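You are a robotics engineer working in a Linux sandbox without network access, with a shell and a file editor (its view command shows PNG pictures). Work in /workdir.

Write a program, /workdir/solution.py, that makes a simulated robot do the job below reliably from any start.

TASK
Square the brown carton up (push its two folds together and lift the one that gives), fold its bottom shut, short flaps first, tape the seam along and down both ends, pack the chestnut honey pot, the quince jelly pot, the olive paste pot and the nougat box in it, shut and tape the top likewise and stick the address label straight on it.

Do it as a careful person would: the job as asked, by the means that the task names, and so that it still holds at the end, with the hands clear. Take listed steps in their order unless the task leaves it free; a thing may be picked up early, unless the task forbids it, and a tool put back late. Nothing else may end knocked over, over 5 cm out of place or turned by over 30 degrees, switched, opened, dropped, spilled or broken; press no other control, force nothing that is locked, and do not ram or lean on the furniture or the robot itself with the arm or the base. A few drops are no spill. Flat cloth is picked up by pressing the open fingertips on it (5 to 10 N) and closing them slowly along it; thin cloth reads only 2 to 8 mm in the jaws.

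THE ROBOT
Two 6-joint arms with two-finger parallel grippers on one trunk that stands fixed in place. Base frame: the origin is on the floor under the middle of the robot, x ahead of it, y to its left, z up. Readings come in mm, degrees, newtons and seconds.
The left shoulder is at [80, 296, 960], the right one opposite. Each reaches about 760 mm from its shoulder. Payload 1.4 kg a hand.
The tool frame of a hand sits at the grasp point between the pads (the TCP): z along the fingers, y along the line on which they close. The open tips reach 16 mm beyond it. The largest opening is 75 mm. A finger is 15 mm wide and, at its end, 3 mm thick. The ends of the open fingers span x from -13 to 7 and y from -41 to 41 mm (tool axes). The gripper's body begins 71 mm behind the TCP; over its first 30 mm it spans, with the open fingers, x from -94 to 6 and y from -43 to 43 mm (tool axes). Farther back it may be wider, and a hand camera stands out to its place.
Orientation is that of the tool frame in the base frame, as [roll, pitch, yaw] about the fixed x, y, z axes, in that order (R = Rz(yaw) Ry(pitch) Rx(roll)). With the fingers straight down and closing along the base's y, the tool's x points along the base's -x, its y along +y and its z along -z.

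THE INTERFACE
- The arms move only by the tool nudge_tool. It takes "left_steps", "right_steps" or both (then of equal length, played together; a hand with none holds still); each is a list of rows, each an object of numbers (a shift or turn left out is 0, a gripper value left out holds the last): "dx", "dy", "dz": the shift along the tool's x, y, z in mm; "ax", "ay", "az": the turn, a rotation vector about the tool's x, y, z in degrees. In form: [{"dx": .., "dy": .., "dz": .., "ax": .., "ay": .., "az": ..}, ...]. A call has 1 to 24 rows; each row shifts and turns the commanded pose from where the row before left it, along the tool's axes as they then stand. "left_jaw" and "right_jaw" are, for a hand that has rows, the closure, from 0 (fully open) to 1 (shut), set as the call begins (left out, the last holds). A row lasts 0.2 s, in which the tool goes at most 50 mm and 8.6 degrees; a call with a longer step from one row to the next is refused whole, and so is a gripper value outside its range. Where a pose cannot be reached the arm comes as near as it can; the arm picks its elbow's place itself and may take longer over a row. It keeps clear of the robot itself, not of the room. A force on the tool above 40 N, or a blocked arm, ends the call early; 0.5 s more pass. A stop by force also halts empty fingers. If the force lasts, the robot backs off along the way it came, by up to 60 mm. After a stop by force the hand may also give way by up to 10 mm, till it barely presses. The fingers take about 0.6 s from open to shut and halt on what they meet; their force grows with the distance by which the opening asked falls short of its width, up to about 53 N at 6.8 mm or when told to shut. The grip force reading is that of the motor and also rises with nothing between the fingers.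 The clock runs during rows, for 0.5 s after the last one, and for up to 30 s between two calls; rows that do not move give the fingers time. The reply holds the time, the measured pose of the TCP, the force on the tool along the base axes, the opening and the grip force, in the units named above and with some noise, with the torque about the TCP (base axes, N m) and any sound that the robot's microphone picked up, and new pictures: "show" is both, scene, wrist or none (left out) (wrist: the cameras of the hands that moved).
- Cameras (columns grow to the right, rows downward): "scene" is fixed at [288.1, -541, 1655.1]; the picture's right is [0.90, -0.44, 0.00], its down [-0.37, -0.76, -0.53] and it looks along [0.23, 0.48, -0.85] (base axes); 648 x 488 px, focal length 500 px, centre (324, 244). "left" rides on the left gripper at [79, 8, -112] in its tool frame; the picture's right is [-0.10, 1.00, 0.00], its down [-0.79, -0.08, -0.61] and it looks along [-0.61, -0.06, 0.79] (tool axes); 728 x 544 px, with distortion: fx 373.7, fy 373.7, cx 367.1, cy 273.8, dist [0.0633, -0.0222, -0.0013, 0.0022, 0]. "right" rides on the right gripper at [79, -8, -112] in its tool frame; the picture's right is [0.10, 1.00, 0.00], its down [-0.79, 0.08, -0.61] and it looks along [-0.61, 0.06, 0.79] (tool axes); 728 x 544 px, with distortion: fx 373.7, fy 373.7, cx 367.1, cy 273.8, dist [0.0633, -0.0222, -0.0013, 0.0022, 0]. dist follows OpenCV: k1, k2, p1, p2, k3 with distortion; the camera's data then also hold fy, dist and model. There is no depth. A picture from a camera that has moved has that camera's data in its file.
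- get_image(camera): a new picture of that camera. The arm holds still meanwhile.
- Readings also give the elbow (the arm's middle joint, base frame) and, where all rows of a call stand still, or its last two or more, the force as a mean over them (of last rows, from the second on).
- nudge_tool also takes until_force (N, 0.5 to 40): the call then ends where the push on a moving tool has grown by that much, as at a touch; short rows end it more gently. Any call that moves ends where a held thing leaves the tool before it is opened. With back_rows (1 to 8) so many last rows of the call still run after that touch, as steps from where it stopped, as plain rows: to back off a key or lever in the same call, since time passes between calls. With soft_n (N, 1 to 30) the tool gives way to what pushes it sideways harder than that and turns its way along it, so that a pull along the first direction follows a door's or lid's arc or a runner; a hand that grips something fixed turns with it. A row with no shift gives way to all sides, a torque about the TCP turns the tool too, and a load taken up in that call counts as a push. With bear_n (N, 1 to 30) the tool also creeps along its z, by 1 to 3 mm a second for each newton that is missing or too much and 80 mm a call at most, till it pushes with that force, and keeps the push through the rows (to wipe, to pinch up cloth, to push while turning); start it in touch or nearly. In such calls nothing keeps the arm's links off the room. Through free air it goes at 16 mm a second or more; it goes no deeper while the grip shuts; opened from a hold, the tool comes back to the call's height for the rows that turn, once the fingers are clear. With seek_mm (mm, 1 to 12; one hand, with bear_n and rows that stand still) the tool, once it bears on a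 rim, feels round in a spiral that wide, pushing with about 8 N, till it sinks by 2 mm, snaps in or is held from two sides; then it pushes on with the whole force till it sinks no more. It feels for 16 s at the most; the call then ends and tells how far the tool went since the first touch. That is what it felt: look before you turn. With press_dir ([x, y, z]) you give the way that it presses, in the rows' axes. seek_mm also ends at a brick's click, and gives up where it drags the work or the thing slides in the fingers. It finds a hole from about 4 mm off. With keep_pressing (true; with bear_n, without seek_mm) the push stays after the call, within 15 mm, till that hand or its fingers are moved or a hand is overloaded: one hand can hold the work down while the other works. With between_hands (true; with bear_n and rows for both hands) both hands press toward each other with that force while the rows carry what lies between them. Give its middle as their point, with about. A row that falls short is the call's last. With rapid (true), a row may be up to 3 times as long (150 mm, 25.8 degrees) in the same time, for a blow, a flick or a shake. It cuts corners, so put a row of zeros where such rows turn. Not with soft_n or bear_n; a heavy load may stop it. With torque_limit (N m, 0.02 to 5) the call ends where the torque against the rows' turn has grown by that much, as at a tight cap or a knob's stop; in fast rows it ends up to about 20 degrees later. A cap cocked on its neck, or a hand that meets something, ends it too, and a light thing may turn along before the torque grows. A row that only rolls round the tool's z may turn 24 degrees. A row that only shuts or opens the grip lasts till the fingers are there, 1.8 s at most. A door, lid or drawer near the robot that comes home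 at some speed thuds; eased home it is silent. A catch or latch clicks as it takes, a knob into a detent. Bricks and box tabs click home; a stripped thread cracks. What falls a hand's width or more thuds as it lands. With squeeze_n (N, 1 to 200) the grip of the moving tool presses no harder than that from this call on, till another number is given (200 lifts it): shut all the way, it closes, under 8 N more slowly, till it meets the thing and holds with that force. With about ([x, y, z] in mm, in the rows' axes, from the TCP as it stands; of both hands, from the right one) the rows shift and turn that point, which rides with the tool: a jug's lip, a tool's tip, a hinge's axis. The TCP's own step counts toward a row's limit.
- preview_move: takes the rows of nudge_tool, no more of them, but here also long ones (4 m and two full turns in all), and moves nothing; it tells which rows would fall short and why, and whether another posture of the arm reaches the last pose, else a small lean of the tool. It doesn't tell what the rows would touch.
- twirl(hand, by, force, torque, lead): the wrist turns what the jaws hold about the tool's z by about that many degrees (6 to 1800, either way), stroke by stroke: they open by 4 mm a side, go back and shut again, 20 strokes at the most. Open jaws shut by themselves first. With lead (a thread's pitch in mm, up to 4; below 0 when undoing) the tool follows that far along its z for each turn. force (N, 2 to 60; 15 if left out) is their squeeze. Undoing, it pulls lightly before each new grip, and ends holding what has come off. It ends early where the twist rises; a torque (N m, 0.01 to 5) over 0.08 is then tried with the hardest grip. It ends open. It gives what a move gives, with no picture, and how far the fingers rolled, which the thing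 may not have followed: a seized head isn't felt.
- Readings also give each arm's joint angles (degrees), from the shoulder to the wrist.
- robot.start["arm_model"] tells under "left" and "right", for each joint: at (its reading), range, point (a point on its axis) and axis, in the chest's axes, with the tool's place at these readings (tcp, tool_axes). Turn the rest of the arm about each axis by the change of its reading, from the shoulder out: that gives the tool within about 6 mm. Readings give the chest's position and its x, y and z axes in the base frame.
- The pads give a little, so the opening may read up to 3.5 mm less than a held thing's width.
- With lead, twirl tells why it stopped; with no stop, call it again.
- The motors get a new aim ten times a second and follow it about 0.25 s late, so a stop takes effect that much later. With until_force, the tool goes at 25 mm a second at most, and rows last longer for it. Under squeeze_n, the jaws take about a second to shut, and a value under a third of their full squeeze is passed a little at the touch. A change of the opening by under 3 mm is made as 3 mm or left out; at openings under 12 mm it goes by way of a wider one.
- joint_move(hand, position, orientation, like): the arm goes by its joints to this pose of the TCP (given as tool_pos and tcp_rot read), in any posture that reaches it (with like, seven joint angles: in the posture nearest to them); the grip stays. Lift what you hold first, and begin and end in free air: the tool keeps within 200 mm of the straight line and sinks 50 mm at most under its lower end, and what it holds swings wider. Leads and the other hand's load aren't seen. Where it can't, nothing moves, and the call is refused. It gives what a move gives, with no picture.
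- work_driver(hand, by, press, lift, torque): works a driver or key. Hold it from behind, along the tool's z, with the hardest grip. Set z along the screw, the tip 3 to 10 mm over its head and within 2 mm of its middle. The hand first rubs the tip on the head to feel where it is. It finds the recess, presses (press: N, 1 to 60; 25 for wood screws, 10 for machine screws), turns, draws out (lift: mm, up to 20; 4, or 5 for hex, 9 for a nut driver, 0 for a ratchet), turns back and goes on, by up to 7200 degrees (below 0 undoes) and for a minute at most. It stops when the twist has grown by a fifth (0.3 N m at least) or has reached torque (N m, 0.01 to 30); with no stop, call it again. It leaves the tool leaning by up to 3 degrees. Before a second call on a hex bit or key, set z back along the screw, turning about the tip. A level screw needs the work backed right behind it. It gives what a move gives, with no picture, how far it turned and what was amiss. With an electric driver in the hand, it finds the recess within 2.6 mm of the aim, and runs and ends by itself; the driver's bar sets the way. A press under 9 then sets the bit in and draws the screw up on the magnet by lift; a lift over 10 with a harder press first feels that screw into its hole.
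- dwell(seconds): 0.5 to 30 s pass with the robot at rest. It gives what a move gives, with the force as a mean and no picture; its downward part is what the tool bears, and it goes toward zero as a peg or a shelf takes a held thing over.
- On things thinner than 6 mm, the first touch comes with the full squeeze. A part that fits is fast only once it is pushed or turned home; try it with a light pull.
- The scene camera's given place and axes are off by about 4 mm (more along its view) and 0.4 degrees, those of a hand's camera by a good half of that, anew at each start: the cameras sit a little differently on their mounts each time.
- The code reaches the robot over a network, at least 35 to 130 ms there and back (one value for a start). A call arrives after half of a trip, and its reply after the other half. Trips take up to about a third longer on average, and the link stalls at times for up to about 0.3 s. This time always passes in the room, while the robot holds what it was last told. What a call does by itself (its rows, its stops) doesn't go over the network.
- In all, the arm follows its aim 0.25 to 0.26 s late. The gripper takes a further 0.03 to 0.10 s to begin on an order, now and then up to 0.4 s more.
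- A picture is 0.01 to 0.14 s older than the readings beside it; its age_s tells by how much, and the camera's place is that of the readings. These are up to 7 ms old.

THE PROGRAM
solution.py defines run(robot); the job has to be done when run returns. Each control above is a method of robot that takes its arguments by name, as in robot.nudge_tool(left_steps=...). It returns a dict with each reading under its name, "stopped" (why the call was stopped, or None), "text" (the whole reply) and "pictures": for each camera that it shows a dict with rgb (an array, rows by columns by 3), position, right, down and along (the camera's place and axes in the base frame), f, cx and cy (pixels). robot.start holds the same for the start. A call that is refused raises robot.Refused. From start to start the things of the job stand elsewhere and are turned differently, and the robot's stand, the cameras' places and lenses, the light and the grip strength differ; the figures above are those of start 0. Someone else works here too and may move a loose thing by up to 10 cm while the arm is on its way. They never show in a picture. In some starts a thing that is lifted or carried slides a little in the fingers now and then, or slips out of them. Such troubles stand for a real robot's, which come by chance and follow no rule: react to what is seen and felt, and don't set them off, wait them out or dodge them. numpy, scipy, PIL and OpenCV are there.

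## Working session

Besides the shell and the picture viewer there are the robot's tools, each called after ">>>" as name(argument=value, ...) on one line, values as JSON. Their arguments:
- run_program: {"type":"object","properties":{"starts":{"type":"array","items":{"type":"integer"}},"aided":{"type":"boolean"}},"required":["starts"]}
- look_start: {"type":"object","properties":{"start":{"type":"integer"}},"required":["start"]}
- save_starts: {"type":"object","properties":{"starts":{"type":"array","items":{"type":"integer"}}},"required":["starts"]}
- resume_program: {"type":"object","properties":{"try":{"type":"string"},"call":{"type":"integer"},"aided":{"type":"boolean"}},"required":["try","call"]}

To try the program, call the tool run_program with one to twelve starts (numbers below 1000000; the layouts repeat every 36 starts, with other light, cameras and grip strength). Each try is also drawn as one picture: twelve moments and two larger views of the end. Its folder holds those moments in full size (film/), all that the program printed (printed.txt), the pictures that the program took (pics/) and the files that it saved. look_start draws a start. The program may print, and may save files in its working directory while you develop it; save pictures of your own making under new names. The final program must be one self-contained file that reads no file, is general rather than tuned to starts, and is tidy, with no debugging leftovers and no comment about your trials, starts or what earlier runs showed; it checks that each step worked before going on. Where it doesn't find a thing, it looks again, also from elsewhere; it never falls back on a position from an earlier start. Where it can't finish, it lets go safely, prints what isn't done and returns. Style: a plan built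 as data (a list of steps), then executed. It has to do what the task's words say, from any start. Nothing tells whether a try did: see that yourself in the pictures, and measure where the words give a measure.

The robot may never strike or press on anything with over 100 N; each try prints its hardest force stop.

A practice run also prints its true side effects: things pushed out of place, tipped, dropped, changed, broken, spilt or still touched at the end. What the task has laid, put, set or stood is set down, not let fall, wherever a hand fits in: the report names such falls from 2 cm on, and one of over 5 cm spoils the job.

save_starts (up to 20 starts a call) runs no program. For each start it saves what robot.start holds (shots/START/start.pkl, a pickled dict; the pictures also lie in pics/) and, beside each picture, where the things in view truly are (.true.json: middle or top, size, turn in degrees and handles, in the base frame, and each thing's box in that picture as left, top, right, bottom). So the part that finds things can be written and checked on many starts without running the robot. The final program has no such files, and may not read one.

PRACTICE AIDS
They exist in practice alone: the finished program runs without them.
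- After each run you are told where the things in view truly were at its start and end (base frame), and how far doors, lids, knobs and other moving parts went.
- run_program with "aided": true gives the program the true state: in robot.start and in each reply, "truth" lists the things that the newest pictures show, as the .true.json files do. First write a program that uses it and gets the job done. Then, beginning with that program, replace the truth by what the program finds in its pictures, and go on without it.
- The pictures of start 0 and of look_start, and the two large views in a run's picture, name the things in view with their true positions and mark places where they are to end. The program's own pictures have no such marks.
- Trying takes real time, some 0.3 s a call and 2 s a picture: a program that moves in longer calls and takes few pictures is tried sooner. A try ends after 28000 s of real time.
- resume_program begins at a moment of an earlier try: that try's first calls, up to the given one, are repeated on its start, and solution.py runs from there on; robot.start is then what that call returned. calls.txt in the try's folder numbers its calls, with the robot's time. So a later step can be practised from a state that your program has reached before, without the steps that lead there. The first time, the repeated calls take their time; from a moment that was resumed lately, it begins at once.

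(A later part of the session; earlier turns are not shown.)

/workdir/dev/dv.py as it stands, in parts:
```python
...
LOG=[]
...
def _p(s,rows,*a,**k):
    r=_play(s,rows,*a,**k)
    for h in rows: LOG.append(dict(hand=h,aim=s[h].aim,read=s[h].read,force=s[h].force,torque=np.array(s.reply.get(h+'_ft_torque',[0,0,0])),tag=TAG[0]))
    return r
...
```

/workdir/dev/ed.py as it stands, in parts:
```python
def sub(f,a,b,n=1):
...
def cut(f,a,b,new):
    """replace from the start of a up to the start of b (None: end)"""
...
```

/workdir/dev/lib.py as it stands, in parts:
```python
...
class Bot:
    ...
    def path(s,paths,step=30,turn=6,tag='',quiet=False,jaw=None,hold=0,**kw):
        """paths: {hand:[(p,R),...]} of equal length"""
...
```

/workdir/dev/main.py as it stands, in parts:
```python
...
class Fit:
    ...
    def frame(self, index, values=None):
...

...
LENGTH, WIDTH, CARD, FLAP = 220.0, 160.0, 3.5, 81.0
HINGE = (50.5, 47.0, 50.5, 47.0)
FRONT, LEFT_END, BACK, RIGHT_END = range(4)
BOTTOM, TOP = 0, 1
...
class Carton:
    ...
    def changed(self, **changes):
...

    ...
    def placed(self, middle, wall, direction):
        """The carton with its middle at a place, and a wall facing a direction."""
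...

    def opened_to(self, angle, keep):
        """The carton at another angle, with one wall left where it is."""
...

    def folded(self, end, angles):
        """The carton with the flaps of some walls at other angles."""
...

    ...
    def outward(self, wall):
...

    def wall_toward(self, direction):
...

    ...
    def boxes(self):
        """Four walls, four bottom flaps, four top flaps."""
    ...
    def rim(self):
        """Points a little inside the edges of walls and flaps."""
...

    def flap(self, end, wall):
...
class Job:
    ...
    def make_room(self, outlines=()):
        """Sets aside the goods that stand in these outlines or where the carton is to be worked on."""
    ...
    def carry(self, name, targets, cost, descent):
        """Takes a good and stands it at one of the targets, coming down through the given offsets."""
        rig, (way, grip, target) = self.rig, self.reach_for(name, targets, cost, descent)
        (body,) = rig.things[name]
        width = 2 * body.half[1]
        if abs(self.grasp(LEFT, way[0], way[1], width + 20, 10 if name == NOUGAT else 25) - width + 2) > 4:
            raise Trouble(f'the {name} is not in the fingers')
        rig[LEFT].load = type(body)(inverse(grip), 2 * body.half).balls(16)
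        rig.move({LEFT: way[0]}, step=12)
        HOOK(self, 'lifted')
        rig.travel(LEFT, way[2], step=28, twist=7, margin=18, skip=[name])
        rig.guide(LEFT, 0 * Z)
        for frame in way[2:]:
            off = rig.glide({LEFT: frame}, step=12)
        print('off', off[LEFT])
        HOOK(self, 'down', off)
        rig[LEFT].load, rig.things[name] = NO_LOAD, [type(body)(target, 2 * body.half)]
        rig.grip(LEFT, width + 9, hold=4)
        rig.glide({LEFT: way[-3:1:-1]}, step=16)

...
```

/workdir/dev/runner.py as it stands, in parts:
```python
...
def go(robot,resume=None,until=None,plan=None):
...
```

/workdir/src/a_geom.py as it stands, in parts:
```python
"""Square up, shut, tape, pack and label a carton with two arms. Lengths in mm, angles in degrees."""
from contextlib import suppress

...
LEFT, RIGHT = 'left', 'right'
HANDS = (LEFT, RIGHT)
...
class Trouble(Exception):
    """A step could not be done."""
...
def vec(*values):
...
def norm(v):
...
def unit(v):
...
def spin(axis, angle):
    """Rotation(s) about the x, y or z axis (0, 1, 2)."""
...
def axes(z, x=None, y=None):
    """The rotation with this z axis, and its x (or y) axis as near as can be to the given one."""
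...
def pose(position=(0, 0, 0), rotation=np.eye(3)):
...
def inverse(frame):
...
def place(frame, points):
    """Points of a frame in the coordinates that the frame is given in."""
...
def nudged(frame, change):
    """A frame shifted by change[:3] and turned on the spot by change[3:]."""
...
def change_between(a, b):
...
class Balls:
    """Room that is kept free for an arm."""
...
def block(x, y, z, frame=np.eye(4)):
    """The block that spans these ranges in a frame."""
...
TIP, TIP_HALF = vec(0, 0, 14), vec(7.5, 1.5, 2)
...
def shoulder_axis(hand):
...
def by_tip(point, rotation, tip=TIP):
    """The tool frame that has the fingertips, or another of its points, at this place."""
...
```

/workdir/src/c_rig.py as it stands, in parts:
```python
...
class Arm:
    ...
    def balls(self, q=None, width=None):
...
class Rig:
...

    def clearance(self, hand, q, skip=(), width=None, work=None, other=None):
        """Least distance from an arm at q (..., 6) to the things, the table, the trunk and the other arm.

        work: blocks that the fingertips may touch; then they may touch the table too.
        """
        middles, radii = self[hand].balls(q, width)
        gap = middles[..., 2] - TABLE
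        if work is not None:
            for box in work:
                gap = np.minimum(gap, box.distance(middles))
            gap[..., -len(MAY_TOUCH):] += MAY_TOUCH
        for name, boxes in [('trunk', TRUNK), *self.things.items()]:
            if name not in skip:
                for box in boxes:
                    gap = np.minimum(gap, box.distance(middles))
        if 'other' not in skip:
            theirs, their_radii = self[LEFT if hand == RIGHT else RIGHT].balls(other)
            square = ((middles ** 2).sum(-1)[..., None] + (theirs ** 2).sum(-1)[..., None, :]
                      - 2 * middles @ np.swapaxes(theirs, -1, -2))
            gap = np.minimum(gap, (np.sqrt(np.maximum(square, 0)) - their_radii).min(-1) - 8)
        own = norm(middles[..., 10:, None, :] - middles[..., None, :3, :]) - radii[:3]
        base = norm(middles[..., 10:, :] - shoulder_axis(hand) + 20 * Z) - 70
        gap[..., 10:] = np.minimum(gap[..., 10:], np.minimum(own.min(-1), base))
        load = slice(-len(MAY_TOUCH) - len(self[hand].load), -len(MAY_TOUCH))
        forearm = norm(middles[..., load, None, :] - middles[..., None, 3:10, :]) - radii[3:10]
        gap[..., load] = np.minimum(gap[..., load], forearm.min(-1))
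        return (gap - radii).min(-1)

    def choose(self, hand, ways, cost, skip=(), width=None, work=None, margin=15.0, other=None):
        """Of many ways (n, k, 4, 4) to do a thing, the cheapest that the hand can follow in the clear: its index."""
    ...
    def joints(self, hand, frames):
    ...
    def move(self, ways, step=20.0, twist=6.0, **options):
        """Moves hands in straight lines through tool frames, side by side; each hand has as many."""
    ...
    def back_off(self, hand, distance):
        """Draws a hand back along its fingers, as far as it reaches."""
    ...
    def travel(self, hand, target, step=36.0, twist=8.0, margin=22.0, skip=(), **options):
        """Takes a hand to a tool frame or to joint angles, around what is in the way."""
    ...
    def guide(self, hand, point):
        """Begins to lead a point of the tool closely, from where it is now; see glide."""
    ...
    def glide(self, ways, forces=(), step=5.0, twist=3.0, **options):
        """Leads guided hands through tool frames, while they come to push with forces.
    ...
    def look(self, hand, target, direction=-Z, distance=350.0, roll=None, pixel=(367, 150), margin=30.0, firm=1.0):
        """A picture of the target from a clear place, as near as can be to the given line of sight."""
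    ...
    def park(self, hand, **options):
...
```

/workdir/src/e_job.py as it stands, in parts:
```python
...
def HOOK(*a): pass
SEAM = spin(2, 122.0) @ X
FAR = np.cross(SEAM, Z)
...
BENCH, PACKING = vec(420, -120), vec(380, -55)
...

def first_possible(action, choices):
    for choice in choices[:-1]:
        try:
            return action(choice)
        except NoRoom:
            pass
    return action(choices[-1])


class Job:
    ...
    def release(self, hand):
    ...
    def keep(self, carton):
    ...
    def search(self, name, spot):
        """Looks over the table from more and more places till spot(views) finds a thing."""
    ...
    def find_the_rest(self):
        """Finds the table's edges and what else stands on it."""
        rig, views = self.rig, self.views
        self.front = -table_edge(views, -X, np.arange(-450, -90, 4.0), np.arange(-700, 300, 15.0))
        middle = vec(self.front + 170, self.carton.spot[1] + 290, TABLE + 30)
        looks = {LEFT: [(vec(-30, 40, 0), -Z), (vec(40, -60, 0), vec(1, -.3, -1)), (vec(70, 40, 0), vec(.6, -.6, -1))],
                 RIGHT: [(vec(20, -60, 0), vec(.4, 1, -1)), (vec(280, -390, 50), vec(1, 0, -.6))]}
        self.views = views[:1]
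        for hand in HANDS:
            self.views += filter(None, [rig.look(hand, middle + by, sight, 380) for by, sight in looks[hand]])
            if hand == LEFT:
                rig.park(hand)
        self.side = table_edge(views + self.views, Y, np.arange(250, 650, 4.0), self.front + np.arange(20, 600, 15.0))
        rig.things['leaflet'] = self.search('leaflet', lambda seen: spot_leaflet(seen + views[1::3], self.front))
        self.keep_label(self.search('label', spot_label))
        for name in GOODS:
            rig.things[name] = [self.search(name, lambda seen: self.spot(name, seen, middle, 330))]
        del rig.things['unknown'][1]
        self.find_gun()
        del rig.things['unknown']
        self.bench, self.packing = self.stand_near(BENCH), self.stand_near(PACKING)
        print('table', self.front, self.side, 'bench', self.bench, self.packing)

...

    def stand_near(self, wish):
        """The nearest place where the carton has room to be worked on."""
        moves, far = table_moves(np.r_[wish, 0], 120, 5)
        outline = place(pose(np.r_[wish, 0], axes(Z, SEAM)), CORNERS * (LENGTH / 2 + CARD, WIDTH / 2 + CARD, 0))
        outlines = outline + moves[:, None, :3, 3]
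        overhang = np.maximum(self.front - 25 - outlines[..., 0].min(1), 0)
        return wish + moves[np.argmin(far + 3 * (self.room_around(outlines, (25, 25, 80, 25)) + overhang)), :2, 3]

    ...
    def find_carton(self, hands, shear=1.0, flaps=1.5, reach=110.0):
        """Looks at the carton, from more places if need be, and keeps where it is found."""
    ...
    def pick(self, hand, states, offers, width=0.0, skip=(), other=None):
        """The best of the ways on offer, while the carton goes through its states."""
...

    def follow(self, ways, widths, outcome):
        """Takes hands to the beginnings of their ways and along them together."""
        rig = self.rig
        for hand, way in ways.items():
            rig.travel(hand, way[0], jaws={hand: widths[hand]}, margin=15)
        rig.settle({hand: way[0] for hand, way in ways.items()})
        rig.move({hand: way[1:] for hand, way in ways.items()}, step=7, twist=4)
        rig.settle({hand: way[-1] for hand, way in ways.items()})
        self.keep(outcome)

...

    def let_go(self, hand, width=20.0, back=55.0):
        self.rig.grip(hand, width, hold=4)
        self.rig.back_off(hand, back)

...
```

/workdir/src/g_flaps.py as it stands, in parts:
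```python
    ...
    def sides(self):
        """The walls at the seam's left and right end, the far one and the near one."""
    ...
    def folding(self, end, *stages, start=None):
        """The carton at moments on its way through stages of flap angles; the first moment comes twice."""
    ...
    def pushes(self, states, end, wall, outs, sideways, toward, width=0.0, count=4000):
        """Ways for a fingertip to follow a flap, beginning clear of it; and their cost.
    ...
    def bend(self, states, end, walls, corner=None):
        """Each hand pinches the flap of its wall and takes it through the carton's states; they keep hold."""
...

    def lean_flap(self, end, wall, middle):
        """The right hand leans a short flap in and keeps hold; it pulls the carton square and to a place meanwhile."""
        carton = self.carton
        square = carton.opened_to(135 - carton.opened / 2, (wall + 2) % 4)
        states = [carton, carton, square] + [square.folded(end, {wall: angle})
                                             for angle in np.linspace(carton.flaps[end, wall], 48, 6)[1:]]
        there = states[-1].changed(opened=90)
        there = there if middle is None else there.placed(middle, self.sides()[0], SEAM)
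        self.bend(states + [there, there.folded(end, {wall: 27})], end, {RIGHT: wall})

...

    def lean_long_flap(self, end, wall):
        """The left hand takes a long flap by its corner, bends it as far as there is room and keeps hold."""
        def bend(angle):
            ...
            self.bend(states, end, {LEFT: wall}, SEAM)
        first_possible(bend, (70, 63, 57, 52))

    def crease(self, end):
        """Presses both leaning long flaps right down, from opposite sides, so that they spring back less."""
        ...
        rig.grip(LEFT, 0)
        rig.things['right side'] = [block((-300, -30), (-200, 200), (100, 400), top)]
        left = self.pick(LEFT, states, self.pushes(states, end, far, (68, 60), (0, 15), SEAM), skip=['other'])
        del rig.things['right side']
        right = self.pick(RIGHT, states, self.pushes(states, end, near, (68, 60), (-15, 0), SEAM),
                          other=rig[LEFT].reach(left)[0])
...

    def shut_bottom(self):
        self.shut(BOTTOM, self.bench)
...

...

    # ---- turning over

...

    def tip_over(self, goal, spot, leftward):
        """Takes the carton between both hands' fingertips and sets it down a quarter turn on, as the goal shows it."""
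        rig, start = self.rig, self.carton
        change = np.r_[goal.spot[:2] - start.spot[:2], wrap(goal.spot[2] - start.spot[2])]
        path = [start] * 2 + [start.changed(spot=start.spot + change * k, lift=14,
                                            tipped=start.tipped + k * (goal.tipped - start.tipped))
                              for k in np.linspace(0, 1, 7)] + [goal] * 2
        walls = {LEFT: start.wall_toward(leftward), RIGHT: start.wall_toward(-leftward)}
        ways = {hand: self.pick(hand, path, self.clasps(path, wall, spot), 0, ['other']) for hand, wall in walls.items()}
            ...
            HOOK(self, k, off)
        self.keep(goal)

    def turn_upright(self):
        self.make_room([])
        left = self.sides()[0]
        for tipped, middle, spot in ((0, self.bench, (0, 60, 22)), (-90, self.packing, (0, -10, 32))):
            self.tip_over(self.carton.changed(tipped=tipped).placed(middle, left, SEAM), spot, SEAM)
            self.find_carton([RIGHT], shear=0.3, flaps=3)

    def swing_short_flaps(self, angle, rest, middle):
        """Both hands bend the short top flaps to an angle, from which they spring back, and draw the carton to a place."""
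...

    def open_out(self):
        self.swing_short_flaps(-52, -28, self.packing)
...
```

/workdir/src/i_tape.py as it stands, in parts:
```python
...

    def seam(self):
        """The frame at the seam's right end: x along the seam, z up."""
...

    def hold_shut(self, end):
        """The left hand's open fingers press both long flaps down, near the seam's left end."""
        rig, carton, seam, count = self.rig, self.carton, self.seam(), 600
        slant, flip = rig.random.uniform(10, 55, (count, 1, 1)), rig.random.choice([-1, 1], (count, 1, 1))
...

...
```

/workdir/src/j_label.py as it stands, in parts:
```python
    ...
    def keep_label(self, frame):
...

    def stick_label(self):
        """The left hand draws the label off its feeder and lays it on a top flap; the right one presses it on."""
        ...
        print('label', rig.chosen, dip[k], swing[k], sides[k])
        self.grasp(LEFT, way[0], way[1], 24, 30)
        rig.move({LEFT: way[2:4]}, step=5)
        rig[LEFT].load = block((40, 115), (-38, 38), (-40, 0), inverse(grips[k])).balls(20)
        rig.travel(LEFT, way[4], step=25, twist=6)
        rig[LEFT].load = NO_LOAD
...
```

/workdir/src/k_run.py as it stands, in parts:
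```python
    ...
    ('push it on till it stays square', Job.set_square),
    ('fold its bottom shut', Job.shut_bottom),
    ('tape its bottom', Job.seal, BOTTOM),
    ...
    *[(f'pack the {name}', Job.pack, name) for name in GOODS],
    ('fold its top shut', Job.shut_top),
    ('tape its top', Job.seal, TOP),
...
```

View /tmp/m.png

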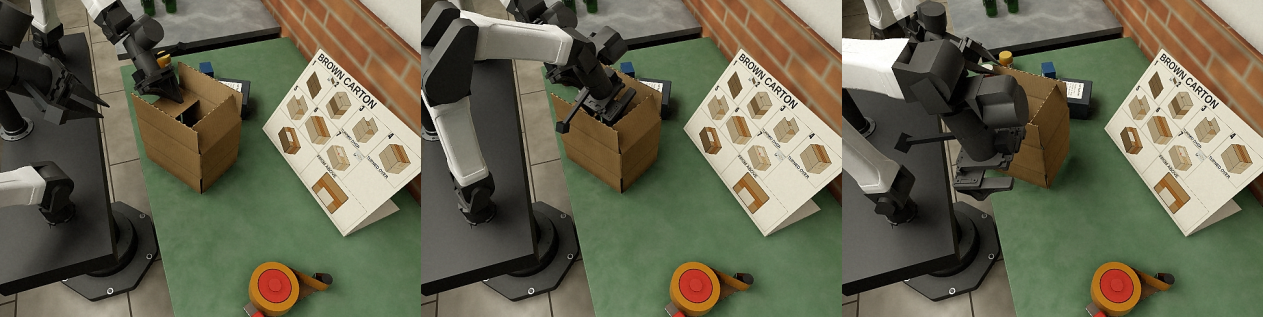

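```bash
cd /workdir; python - <<'E'
import sys; sys.path.insert(0,'dev')
from ed import *
cut('e_job.py','    def follow','    def let_go','''    def follow(self, ways, widths, outcome, force=5.0):
        """Takes hands to the beginnings of their ways and along them together, pushing ahead with their fingertips."""
        rig = self.rig
        for hand, way in ways.items():
            rig.travel(hand, way[0], jaws={hand: widths[hand]}, margin=15)
            rig.guide(hand, TIP)
        count = len(way)
        for k in [0, *range(count), count - 1]:
            ahead = {hand: unit(place(way[k], TIP) - place(way[k - 1], TIP)) * (k > 1) for hand, way in ways.items()}
            off = rig.glide({hand: way[k] for hand, way in ways.items()}, {hand: force * ahead[hand] for hand in ways}, 7, 4)
            print('   off', k, *[o[:3] for o in off.values()], *[rig[hand].force for hand in ways])
        self.keep(outcome)

    def grasp(self, hand, before, frame, width, squeeze):
        """Takes the open fingers to a frame from one before it, and shuts them."""
        rig = self.rig
        rig.travel(hand, before, jaws={hand: width}, margin=15)
        rig.guide(hand, 0 * Z)
        for target in (nudged(before, share * change_between(before, frame)) for share in (0.15, 0.3, 0.8, 1)):
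            off = rig.glide({hand: target}, step=10)
        rig.grip(hand, 0, hold=6, squeeze_n=squeeze)
        print('   grasp', off[hand], rig[hand].width)
        rig[hand].taken_at = frame
        return rig[hand].width

''')
cut('g_flaps.py','    def lean_flap','    def lean_long_flap','''    def lean_flap(self, end, wall):
        """The right hand leans a short flap in and keeps hold; it pulls the carton square and into place meanwhile."""
        carton = self.carton
        square = carton.opened_to(135 - carton.opened / 2, (wall + 2) % 4)
        states = [carton, carton, square] + [square.folded(end, {wall: angle})
                                             for angle in np.linspace(carton.flaps[end, wall], 52, 6)[1:]]
        there = states[-1].changed(opened=90).placed(self.bench, self.sides()[0], SEAM)
        self.bend(states + [there, there.folded(end, {wall: 30})], end, {RIGHT: wall})

    def span_flaps(self, end, carton, skip=()):
        """How the right hand's open fingers push the right short flap down and come to rest on both."""
        _, right, far, _ = self.sides()
        states = self.folding(end, {right: 97}, start=carton)
        with self.rig.keeping_free([carton.folded(end, {far: angle}).flap(end, far) for angle in (20, 40, 60, 80)]):
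            return states, self.pick(RIGHT, states, self.pushes(states, end, right, (63, 72), (15, 55), -FAR, 75), 75, skip)

    def lean_left_flap(self, end):
        if self.carton.flaps[end, self.sides()[0]] < 18:
            self.lean_flap(end, self.sides()[0])
            self.let_go(RIGHT)
            self.find_carton([RIGHT], shear=4, flaps=3)

    def fold_short_flaps(self, end):
        """Folds both short flaps down and leans the far long one over them, which keeps them there."""
        rig, (left, right, far, near) = self.rig, self.sides()
        if self.carton.flaps[end, right] < 18:
            self.lean_flap(end, right)
            self.find_carton([LEFT], shear=3, flaps=3, reach=30)
        else:
            self.bring_to(self.bench)
            self.keep(self.carton.folded(end, {left: 25, right: 25}))
        HOOK(self, 'locked')
        states = self.folding(end, {left: 101})
        later = rig.joints(RIGHT, self.span_flaps(end, states[-1], ['other'])[1])
        with rig.keeping_free([Balls(*rig[RIGHT].balls(later[[0, 2, 4, -1]], 75))]):
            way = self.pick(LEFT, states, self.pushes(states, end, left, (64, 58), (-55, 55), FAR))
        self.follow({LEFT: way}, {LEFT: 0}, states[-1])
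        self.release(RIGHT)
        self.find_carton([RIGHT], shear=2, flaps=4, reach=30)
        HOOK(self, 'shortL')
        states, way = self.span_flaps(end, self.carton)
        self.follow({RIGHT: way}, {RIGHT: 75}, states[-1])
        rig.back_off(LEFT, 40)
        self.keep(self.carton.folded(end, {left: 95}))
        HOOK(self, 'shorts')
        try:
            self.lean_long_flap(end, far)
        finally:
            rig.move({RIGHT: way[-2::-1]}, step=14)
        self.keep(self.carton.folded(end, {left: 86, right: 86}))
        rig.park(RIGHT)
        self.let_go(LEFT)
        self.find_carton([LEFT], shear=2, flaps=4)
        if self.carton.flaps[end, far] < 22:
            raise Trouble('the long flap does not stay over the short ones')

    def fold_long_flaps(self, end):
        far, near = self.sides()[2:]
        self.bring_to(self.bench)
        if self.carton.flaps[end, near] < 22:
            self.lean_long_flap(end, near)
            self.let_go(LEFT)
            self.find_carton([LEFT], shear=2, flaps=4)
        HOOK(self, 'long')
        self.crease(end)
        if self.carton.flaps[end, [far, near]].min() < 38:
            raise Trouble('the long flaps spring back too far')

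''')
cut('g_flaps.py','''        rig.things['right side'] =''','''        right = self.pick(RIGHT''','''        with rig.keeping_free([block((-300, -30), (-200, 200), (100, 400), top)]):
            left = self.pick(LEFT, states, self.pushes(states, end, far, (65, 60), (0, 15), SEAM), skip=['other'])
''')
sub('g_flaps.py','near, (68, 60)','near, (65, 60)')
cut('g_flaps.py','    def shut_bottom','    # ---- turning over','')
sub('g_flaps.py','''    def open_out(self):''','''    def raise_short_flaps(self):
        for name in GOODS:
            self.rig.things.pop(name, None)
        first_possible(lambda angle: self.swing_short_flaps(angle, 0.55 * angle - 12, self.bench), (18, 10, 3))

    def open_out(self):''')
sub('g_flaps.py','def tip_over(self, goal, spot, leftward):','def tip_over(self, goal, spot, lift=14.0):')
sub('g_flaps.py','sets it down a quarter turn on, as the goal shows it','sets it down as the goal shows it')
sub('g_flaps.py','lift=14,\n','lift=lift,\n')
sub('g_flaps.py',"walls = {LEFT: start.wall_toward(leftward), RIGHT: start.wall_toward(-leftward)}","walls = dict(zip(HANDS, self.sides()))")
sub('g_flaps.py','''        self.keep(goal)

''','''        self.keep(goal)
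        self.find_carton([RIGHT], shear=1, flaps=3)

    def bring_to(self, middle):
        """Slides the carton to a place, with its seam the usual way, unless it stands so."""
        goal = self.carton.placed(middle, self.sides()[0], SEAM)
        if norm(goal.rim() - self.carton.rim()).max() > 45:
            self.tip_over(goal, (0, 0, 0), 0)

''')
cut('g_flaps.py','    def turn_upright','    def swing_short','''    def turn_upright(self):
        self.make_room()
        left = self.sides()[0]
        for tipped, middle, spot in ((0, self.bench, (0, 60, 22)), (-90, self.packing, (0, -10, 32))):
            if self.carton.tipped > tipped:
                self.tip_over(self.carton.changed(tipped=tipped).placed(middle, left, SEAM), spot)

''')
sub('c_rig.py','''    def clearance(self''','''    @contextmanager
    def keeping_free(self, room):
        """For a while, ways keep out of this room too."""
        self.things['free'] = room
        try:
            yield
        finally:
            del self.things['free']

    def clearance(self''')
sub('a_geom.py','import suppress','import contextmanager, suppress')
sub('g_flaps.py','(70, 63, 57, 52))','(70, 63, 57, 52, 47))')
sub('k_run.py',"    ('fold its bottom shut', Job.shut_bottom),","""    ('lean a short bottom flap in', Job.lean_left_flap, BOTTOM),
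    ('fold the short bottom flaps down', Job.fold_short_flaps, BOTTOM),
    ('fold the long bottom flaps over them', Job.fold_long_flaps, BOTTOM),""")
sub('k_run.py',"    ('fold its top shut', Job.shut_top),","""    ('raise the short top flaps', Job.raise_short_flaps),
    ('lean a short top flap in', Job.lean_left_flap, TOP),
    ('fold the short top flaps down', Job.fold_short_flaps, TOP),
    ('fold the long top flaps over them', Job.fold_long_flaps, TOP),""")
sub('e_job.py','''        return wish + moves[np.argmin(far + 3 *''','''        stretch = sum(np.maximum(norm(wish + moves[:, :2, 3] - shoulder_axis(hand)[:2]) - reach, 0)
                      for hand, reach in zip(HANDS, reaches))
        return wish + moves[np.argmin(far + stretch + 3 *''')
sub('e_job.py','def stand_near(self, wish):','def stand_near(self, wish, reaches):')
sub('e_job.py','self.stand_near(BENCH), self.stand_near(PACKING)','self.stand_near(BENCH, (570, 440)), self.stand_near(PACKING, (490, 490))')
sub('j_label.py','''        self.keep_label(self.search('label', spot_label))
        dip''','''        self.keep_label(self.search('label', spot_label))
@@        dip''')
cut('j_label.py','    def stick_label','        self.grasp(LEFT','''    def label_way(self, carton, count=6000):
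        """How the left hand draws the label off and lays it on the carton: its way, its grip and the label's place."""
        rig, random = self.rig, self.rig.random
        dip, swing, flip = random.uniform(0, 18, count), random.uniform(-50, 50, count), random.choice([-1, 1], count)
        grips = by_tip(15 * X, spin(2, swing) @ spin(1, dip) @ axes(np.tile(X, (count, 1)), y=np.outer(flip, Z)))
        goals = seam_of(carton) @ pose(171 * X + np.outer(random.choice([-33, 33], count), Y), spin(2, 180))
        laying = [pose((x, 0, height), spin(1, 36)) @ pose(-15 * X)
                  for x, height in ((50, 105), (50, 75), (36, 60), (27, 45), (22, 30), (20, 17))]
        drawing = [pose((x, 0, height)) for x, height in ((-40, 0), (0, 0), (-25, 8), (-45, 70))]
        ways = np.stack([self.label @ move @ grips for move in drawing] + [goals @ move @ grips for move in laying], 1)
        k = rig.choose(LEFT, ways, dip + 0.3 * np.abs(swing), ['feeder', 'label', 'carton'], 14,
                       carton.boxes() + rig.things['feeder'])
        print('label', rig.chosen, dip[k], swing[k])
        return ways[k], grips[k], goals[k]

    def clear_feeder(self):
        """Looks at the label, and slides the carton away from it if the hand has no room between them."""
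        rig = self.rig
        rig.park(RIGHT)
        self.views = [view for sight in (vec(.5, 0, -1), vec(1, -.3, -.6))
                      if (view := rig.look(LEFT, place(self.label, 40 * X), self.label[:3, :3] @ sight, 250))]
        self.keep_label(self.search('label', spot_label))

        def tried(middle):
            self.label_way(self.carton if middle is None else self.carton.placed(middle, self.sides()[0], SEAM))
            return middle
        middle = first_possible(tried, [None] + [self.stand_near(self.bench + (-10, -by), (620, 440)) for by in (60, 110)])
        if middle is not None:
            self.bring_to(middle)
            rig.park(RIGHT)

    def stick_label(self):
        """The left hand draws the label off its feeder and lays it on a top flap; the right one presses it on."""
        rig, count = self.rig, 4000
        self.clear_feeder()
        way, grip, goal = self.label_way(self.carton)
''')
sub('j_label.py','inverse(grips[k])','inverse(grip)')
sub('j_label.py','''        rig.move({LEFT: way[2:4]}, step=5)
''','''        rig.move({LEFT: way[2:4]}, step=5)
        rig.things['label'] = []
''')
cut('i_tape.py','    def seam(self)','    def hold_shut','')
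sub('i_tape.py','self.seam()','seam_of(self.carton)',9)
sub('e_job.py','def first_possible','''def seam_of(carton):
    """The frame at the right end of the seam on top: x along the seam, z up."""
    along = carton.outward(carton.wall_toward(SEAM))
    return pose(carton.frame[:3, 3], axes(Z, along)) @ pose((-LENGTH / 2 - CARD, 0, HINGE[FRONT] + CARD / 2))


def first_possible''')
sub('/workdir/dev/dv.py','    for h in rows: LOG.append','    if 0: LOG.append')
E
cat > dev/stub.sh <<'E'
#!/bin/bash
cat > /workdir/solution.py <<F
import os; os.environ['OPENBLAS_NUM_THREADS']='1'
import sys; sys.path.insert(0,'/workdir/dev')
from runner import *
def run(robot): go(robot$1)
F
E
chmod +x dev/stub.sh; dev/stub.sh; python dev/build.py; cd dev;  export OMP_NUM_THREADS=1 OPENBLAS_NUM_THREADS=1; timeout 550 python sim.py 9 10 15 19 24 29 30 5 | cut -c1-200
```

```text
9 ok [684c 4779r 83p 54s aside3 b[ 420 -120] p[380 -55]]
10 tape its bottom: no clear way for the right hand @seal/tape [228c 1703r 39p 24s aside2 b[ 420 -120] p[380 -55]]
15 ok [643c 4537r 79p 41s aside2 b[ 420 -120] p[380 -55]]
19 ok [658c 4585r 79p 48s aside3 b[ 395 -135] p[355 -75]]
24 ok [625c 4415r 75p 48s aside2 b[ 385 -140] p[350 -85]]
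29 ok [665c 4575r 81p 46s aside2 b[ 420 -120] p[380 -55]]
30 ok [628c 4422r 77p 39s aside1 b[ 455 -110] p[455 -10]]
5 ok [631c 4418r 77p 37s aside1 b[ 420 -120] p[380 -55]]
```

```bash
cd /workdir && ls src dev && wc -l src/*.py && cat dev/stub.sh && cat solution.py && cat src/k_run.py && cat dev/runner.py
```

```text
dev:
__pycache__
build.py
cal.pkl
cal1.py
cal2.py
cal3.py
cal4.py
cal5.py
cal6.py
cam.py
crop.py
dry.py
dv.py
ed.py
fit.py
hand.py
k1.py
kin.py
layouts.py
lib.py
m1.py
m2.py
m3.py
main.py
mont.py
montage.py
runner.py
sim.py
src_ctx8
src_ctx9
stub.sh
t1.py
t10.py
t11.py
t12.py
t13.py
t14.py
t15.py
t16.py
t17.py
t18.py
t19.py
t2.py
t20.py
t21.py
t22.py
t23.py
t24.py
t25.py
t3.py
t4.py
t5.py
t6.py
t7.py
t8.py
t9.py
worlds.pkl
worlds.py
x1.py

src:
a_geom.py
b_vision.py
c_rig.py
d_carton.py
d_things.py
e_job.py
f_square.py
g_flaps.py
h_goods.py
i_tape.py
j_label.py
k_run.py
   310 src/a_geom.py
   239 src/b_vision.py
   396 src/c_rig.py
   156 src/d_carton.py
   130 src/d_things.py
   275 src/e_job.py
   222 src/f_square.py
   238 src/g_flaps.py
   102 src/h_goods.py
   125 src/i_tape.py
    69 src/j_label.py
    24 src/k_run.py
  2286 total
#!/bin/bash
cat > /workdir/solution.py <<F
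import os; os.environ['OPENBLAS_NUM_THREADS']='1'
import sys; sys.path.insert(0,'/workdir/dev')
from runner import *
def run(robot): go(robot$1)
F
import os; os.environ['OPENBLAS_NUM_THREADS']='1'
import sys; sys.path.insert(0,'/workdir/dev')
from runner import *
def run(robot): go(robot)


PLAN = [
    ('find the flat carton', Job.survey),
    ('find the other things', Job.find_the_rest),
    ('square the carton up', Job.square_up),
    ('stand it on its head', Job.stand_on_head),
    ('push it on till it stays square', Job.set_square),
    ('lean a short bottom flap in', Job.lean_left_flap, BOTTOM),
    ('fold the short bottom flaps down', Job.fold_short_flaps, BOTTOM),
    ('fold the long bottom flaps over them', Job.fold_long_flaps, BOTTOM),
    ('tape its bottom', Job.seal, BOTTOM),
    ('turn it upright', Job.turn_upright),
    ('open its top out', Job.open_out),
    *[(f'pack the {name}', Job.pack, name) for name in GOODS],
    ('raise the short top flaps', Job.raise_short_flaps),
    ('lean a short top flap in', Job.lean_left_flap, TOP),
    ('fold the short top flaps down', Job.fold_short_flaps, TOP),
    ('fold the long top flaps over them', Job.fold_long_flaps, TOP),
    ('tape its top', Job.seal, TOP),
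    ('lay the gun back', Job.return_gun),
    ('stick the label on', Job.stick_label),
    ('take the hands clear', Job.clear_hands),
]
from dv import *
import contextlib
def brief(job,tag,cams=('scene',)):
    rb=job.rig.robot; T={}
    for c in cams: job.rig.picture(c); T.update(rb.fresh)
    o=f'   [{tag}] #{rb.n}'
    for n,t in sorted(T.items(),key=lambda k:(k[0].split()[-2:],k[0])):
        c=[int(v) for v in t.get('centre',[])]
        if n=='brown carton': o+=f" C{c} y{t['yaw']:.0f} t{t['tilt']}"
        elif 'flap' in n or n.endswith('left wall'): o+=' '+''.join(w[0] for w in n.split()[2:]).replace('bf','B').replace('tf','T')+f"{t['now']:.0f}"
        elif c and 'carton' not in n:
            key=(c,round(t.get('yaw',0)),t.get('tilt',0)); was=SEEN.get(n); SEEN[n]=key
            if was is not None and (norm(np.subtract(c,was[0]))>3 or abs(key[2]-was[2])>3): o+=f" !{n[:12]}{c} y{key[1]} t{key[2]}"
    print(o.replace(', ',','))
SEEN={}
def hook(job,tag,*a):
    if isinstance(tag,str):
        if job.rig.robot.truth: brief(job,tag)
        if tag in('pinned','raised','held'):
            for h in HANDS: rep(job,h,'      ')
_fc=Job.find_carton
def fc(job,*a,**k):
    try: return _fc(job,*a,**k)
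    except Trouble: sheet(job,job.views,'lost.png'); raise
    finally: cs(job,f'   #{job.rig.robot.n}')
Job.find_carton=fc
def go(robot,resume=None,until=None,plan=None):
    main.HOOK=hook; t=time.time(); plan=plan or PLAN; msg='done'
    with open('log.txt','w',buffering=1) as f, contextlib.redirect_stdout(f):
        if resume: job=restore(robot,resume[0],str(resume[1])); first=resume[1]+1; job.views=[]
        else: job=begin(robot); first=0
        for n,tr in job.rig.robot.truth.items():
            if 'centre' in tr: SEEN[n]=([int(v) for v in tr['centre']],round(tr.get('yaw',0)),tr.get('tilt',0))
        for k,(name,step,*a) in list(enumerate(plan))[first:until]:
            print(f'>> {k} {name} {time.time()-t:.0f}s')
            try: job.attempt(step,*a) if hasattr(job,'attempt') else step(job,*a)
            except Exception as e:
                msg=f'{k} {name}: {e!r} @'+'/'.join(f'{x.name}' for x in traceback.extract_tb(e.__traceback__)[1:]); print(msg)
                if not isinstance(e,Trouble): traceback.print_exc(file=f)
                brief(job,'fail',('scene',LEFT,RIGHT)); break
            if k and job.rig.robot.truth: brief(job,'end')
            save(job,str(k))
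    print(msg,f'{time.time()-t:.0f}s cpu{time.process_time():.0f}')
    return job
```

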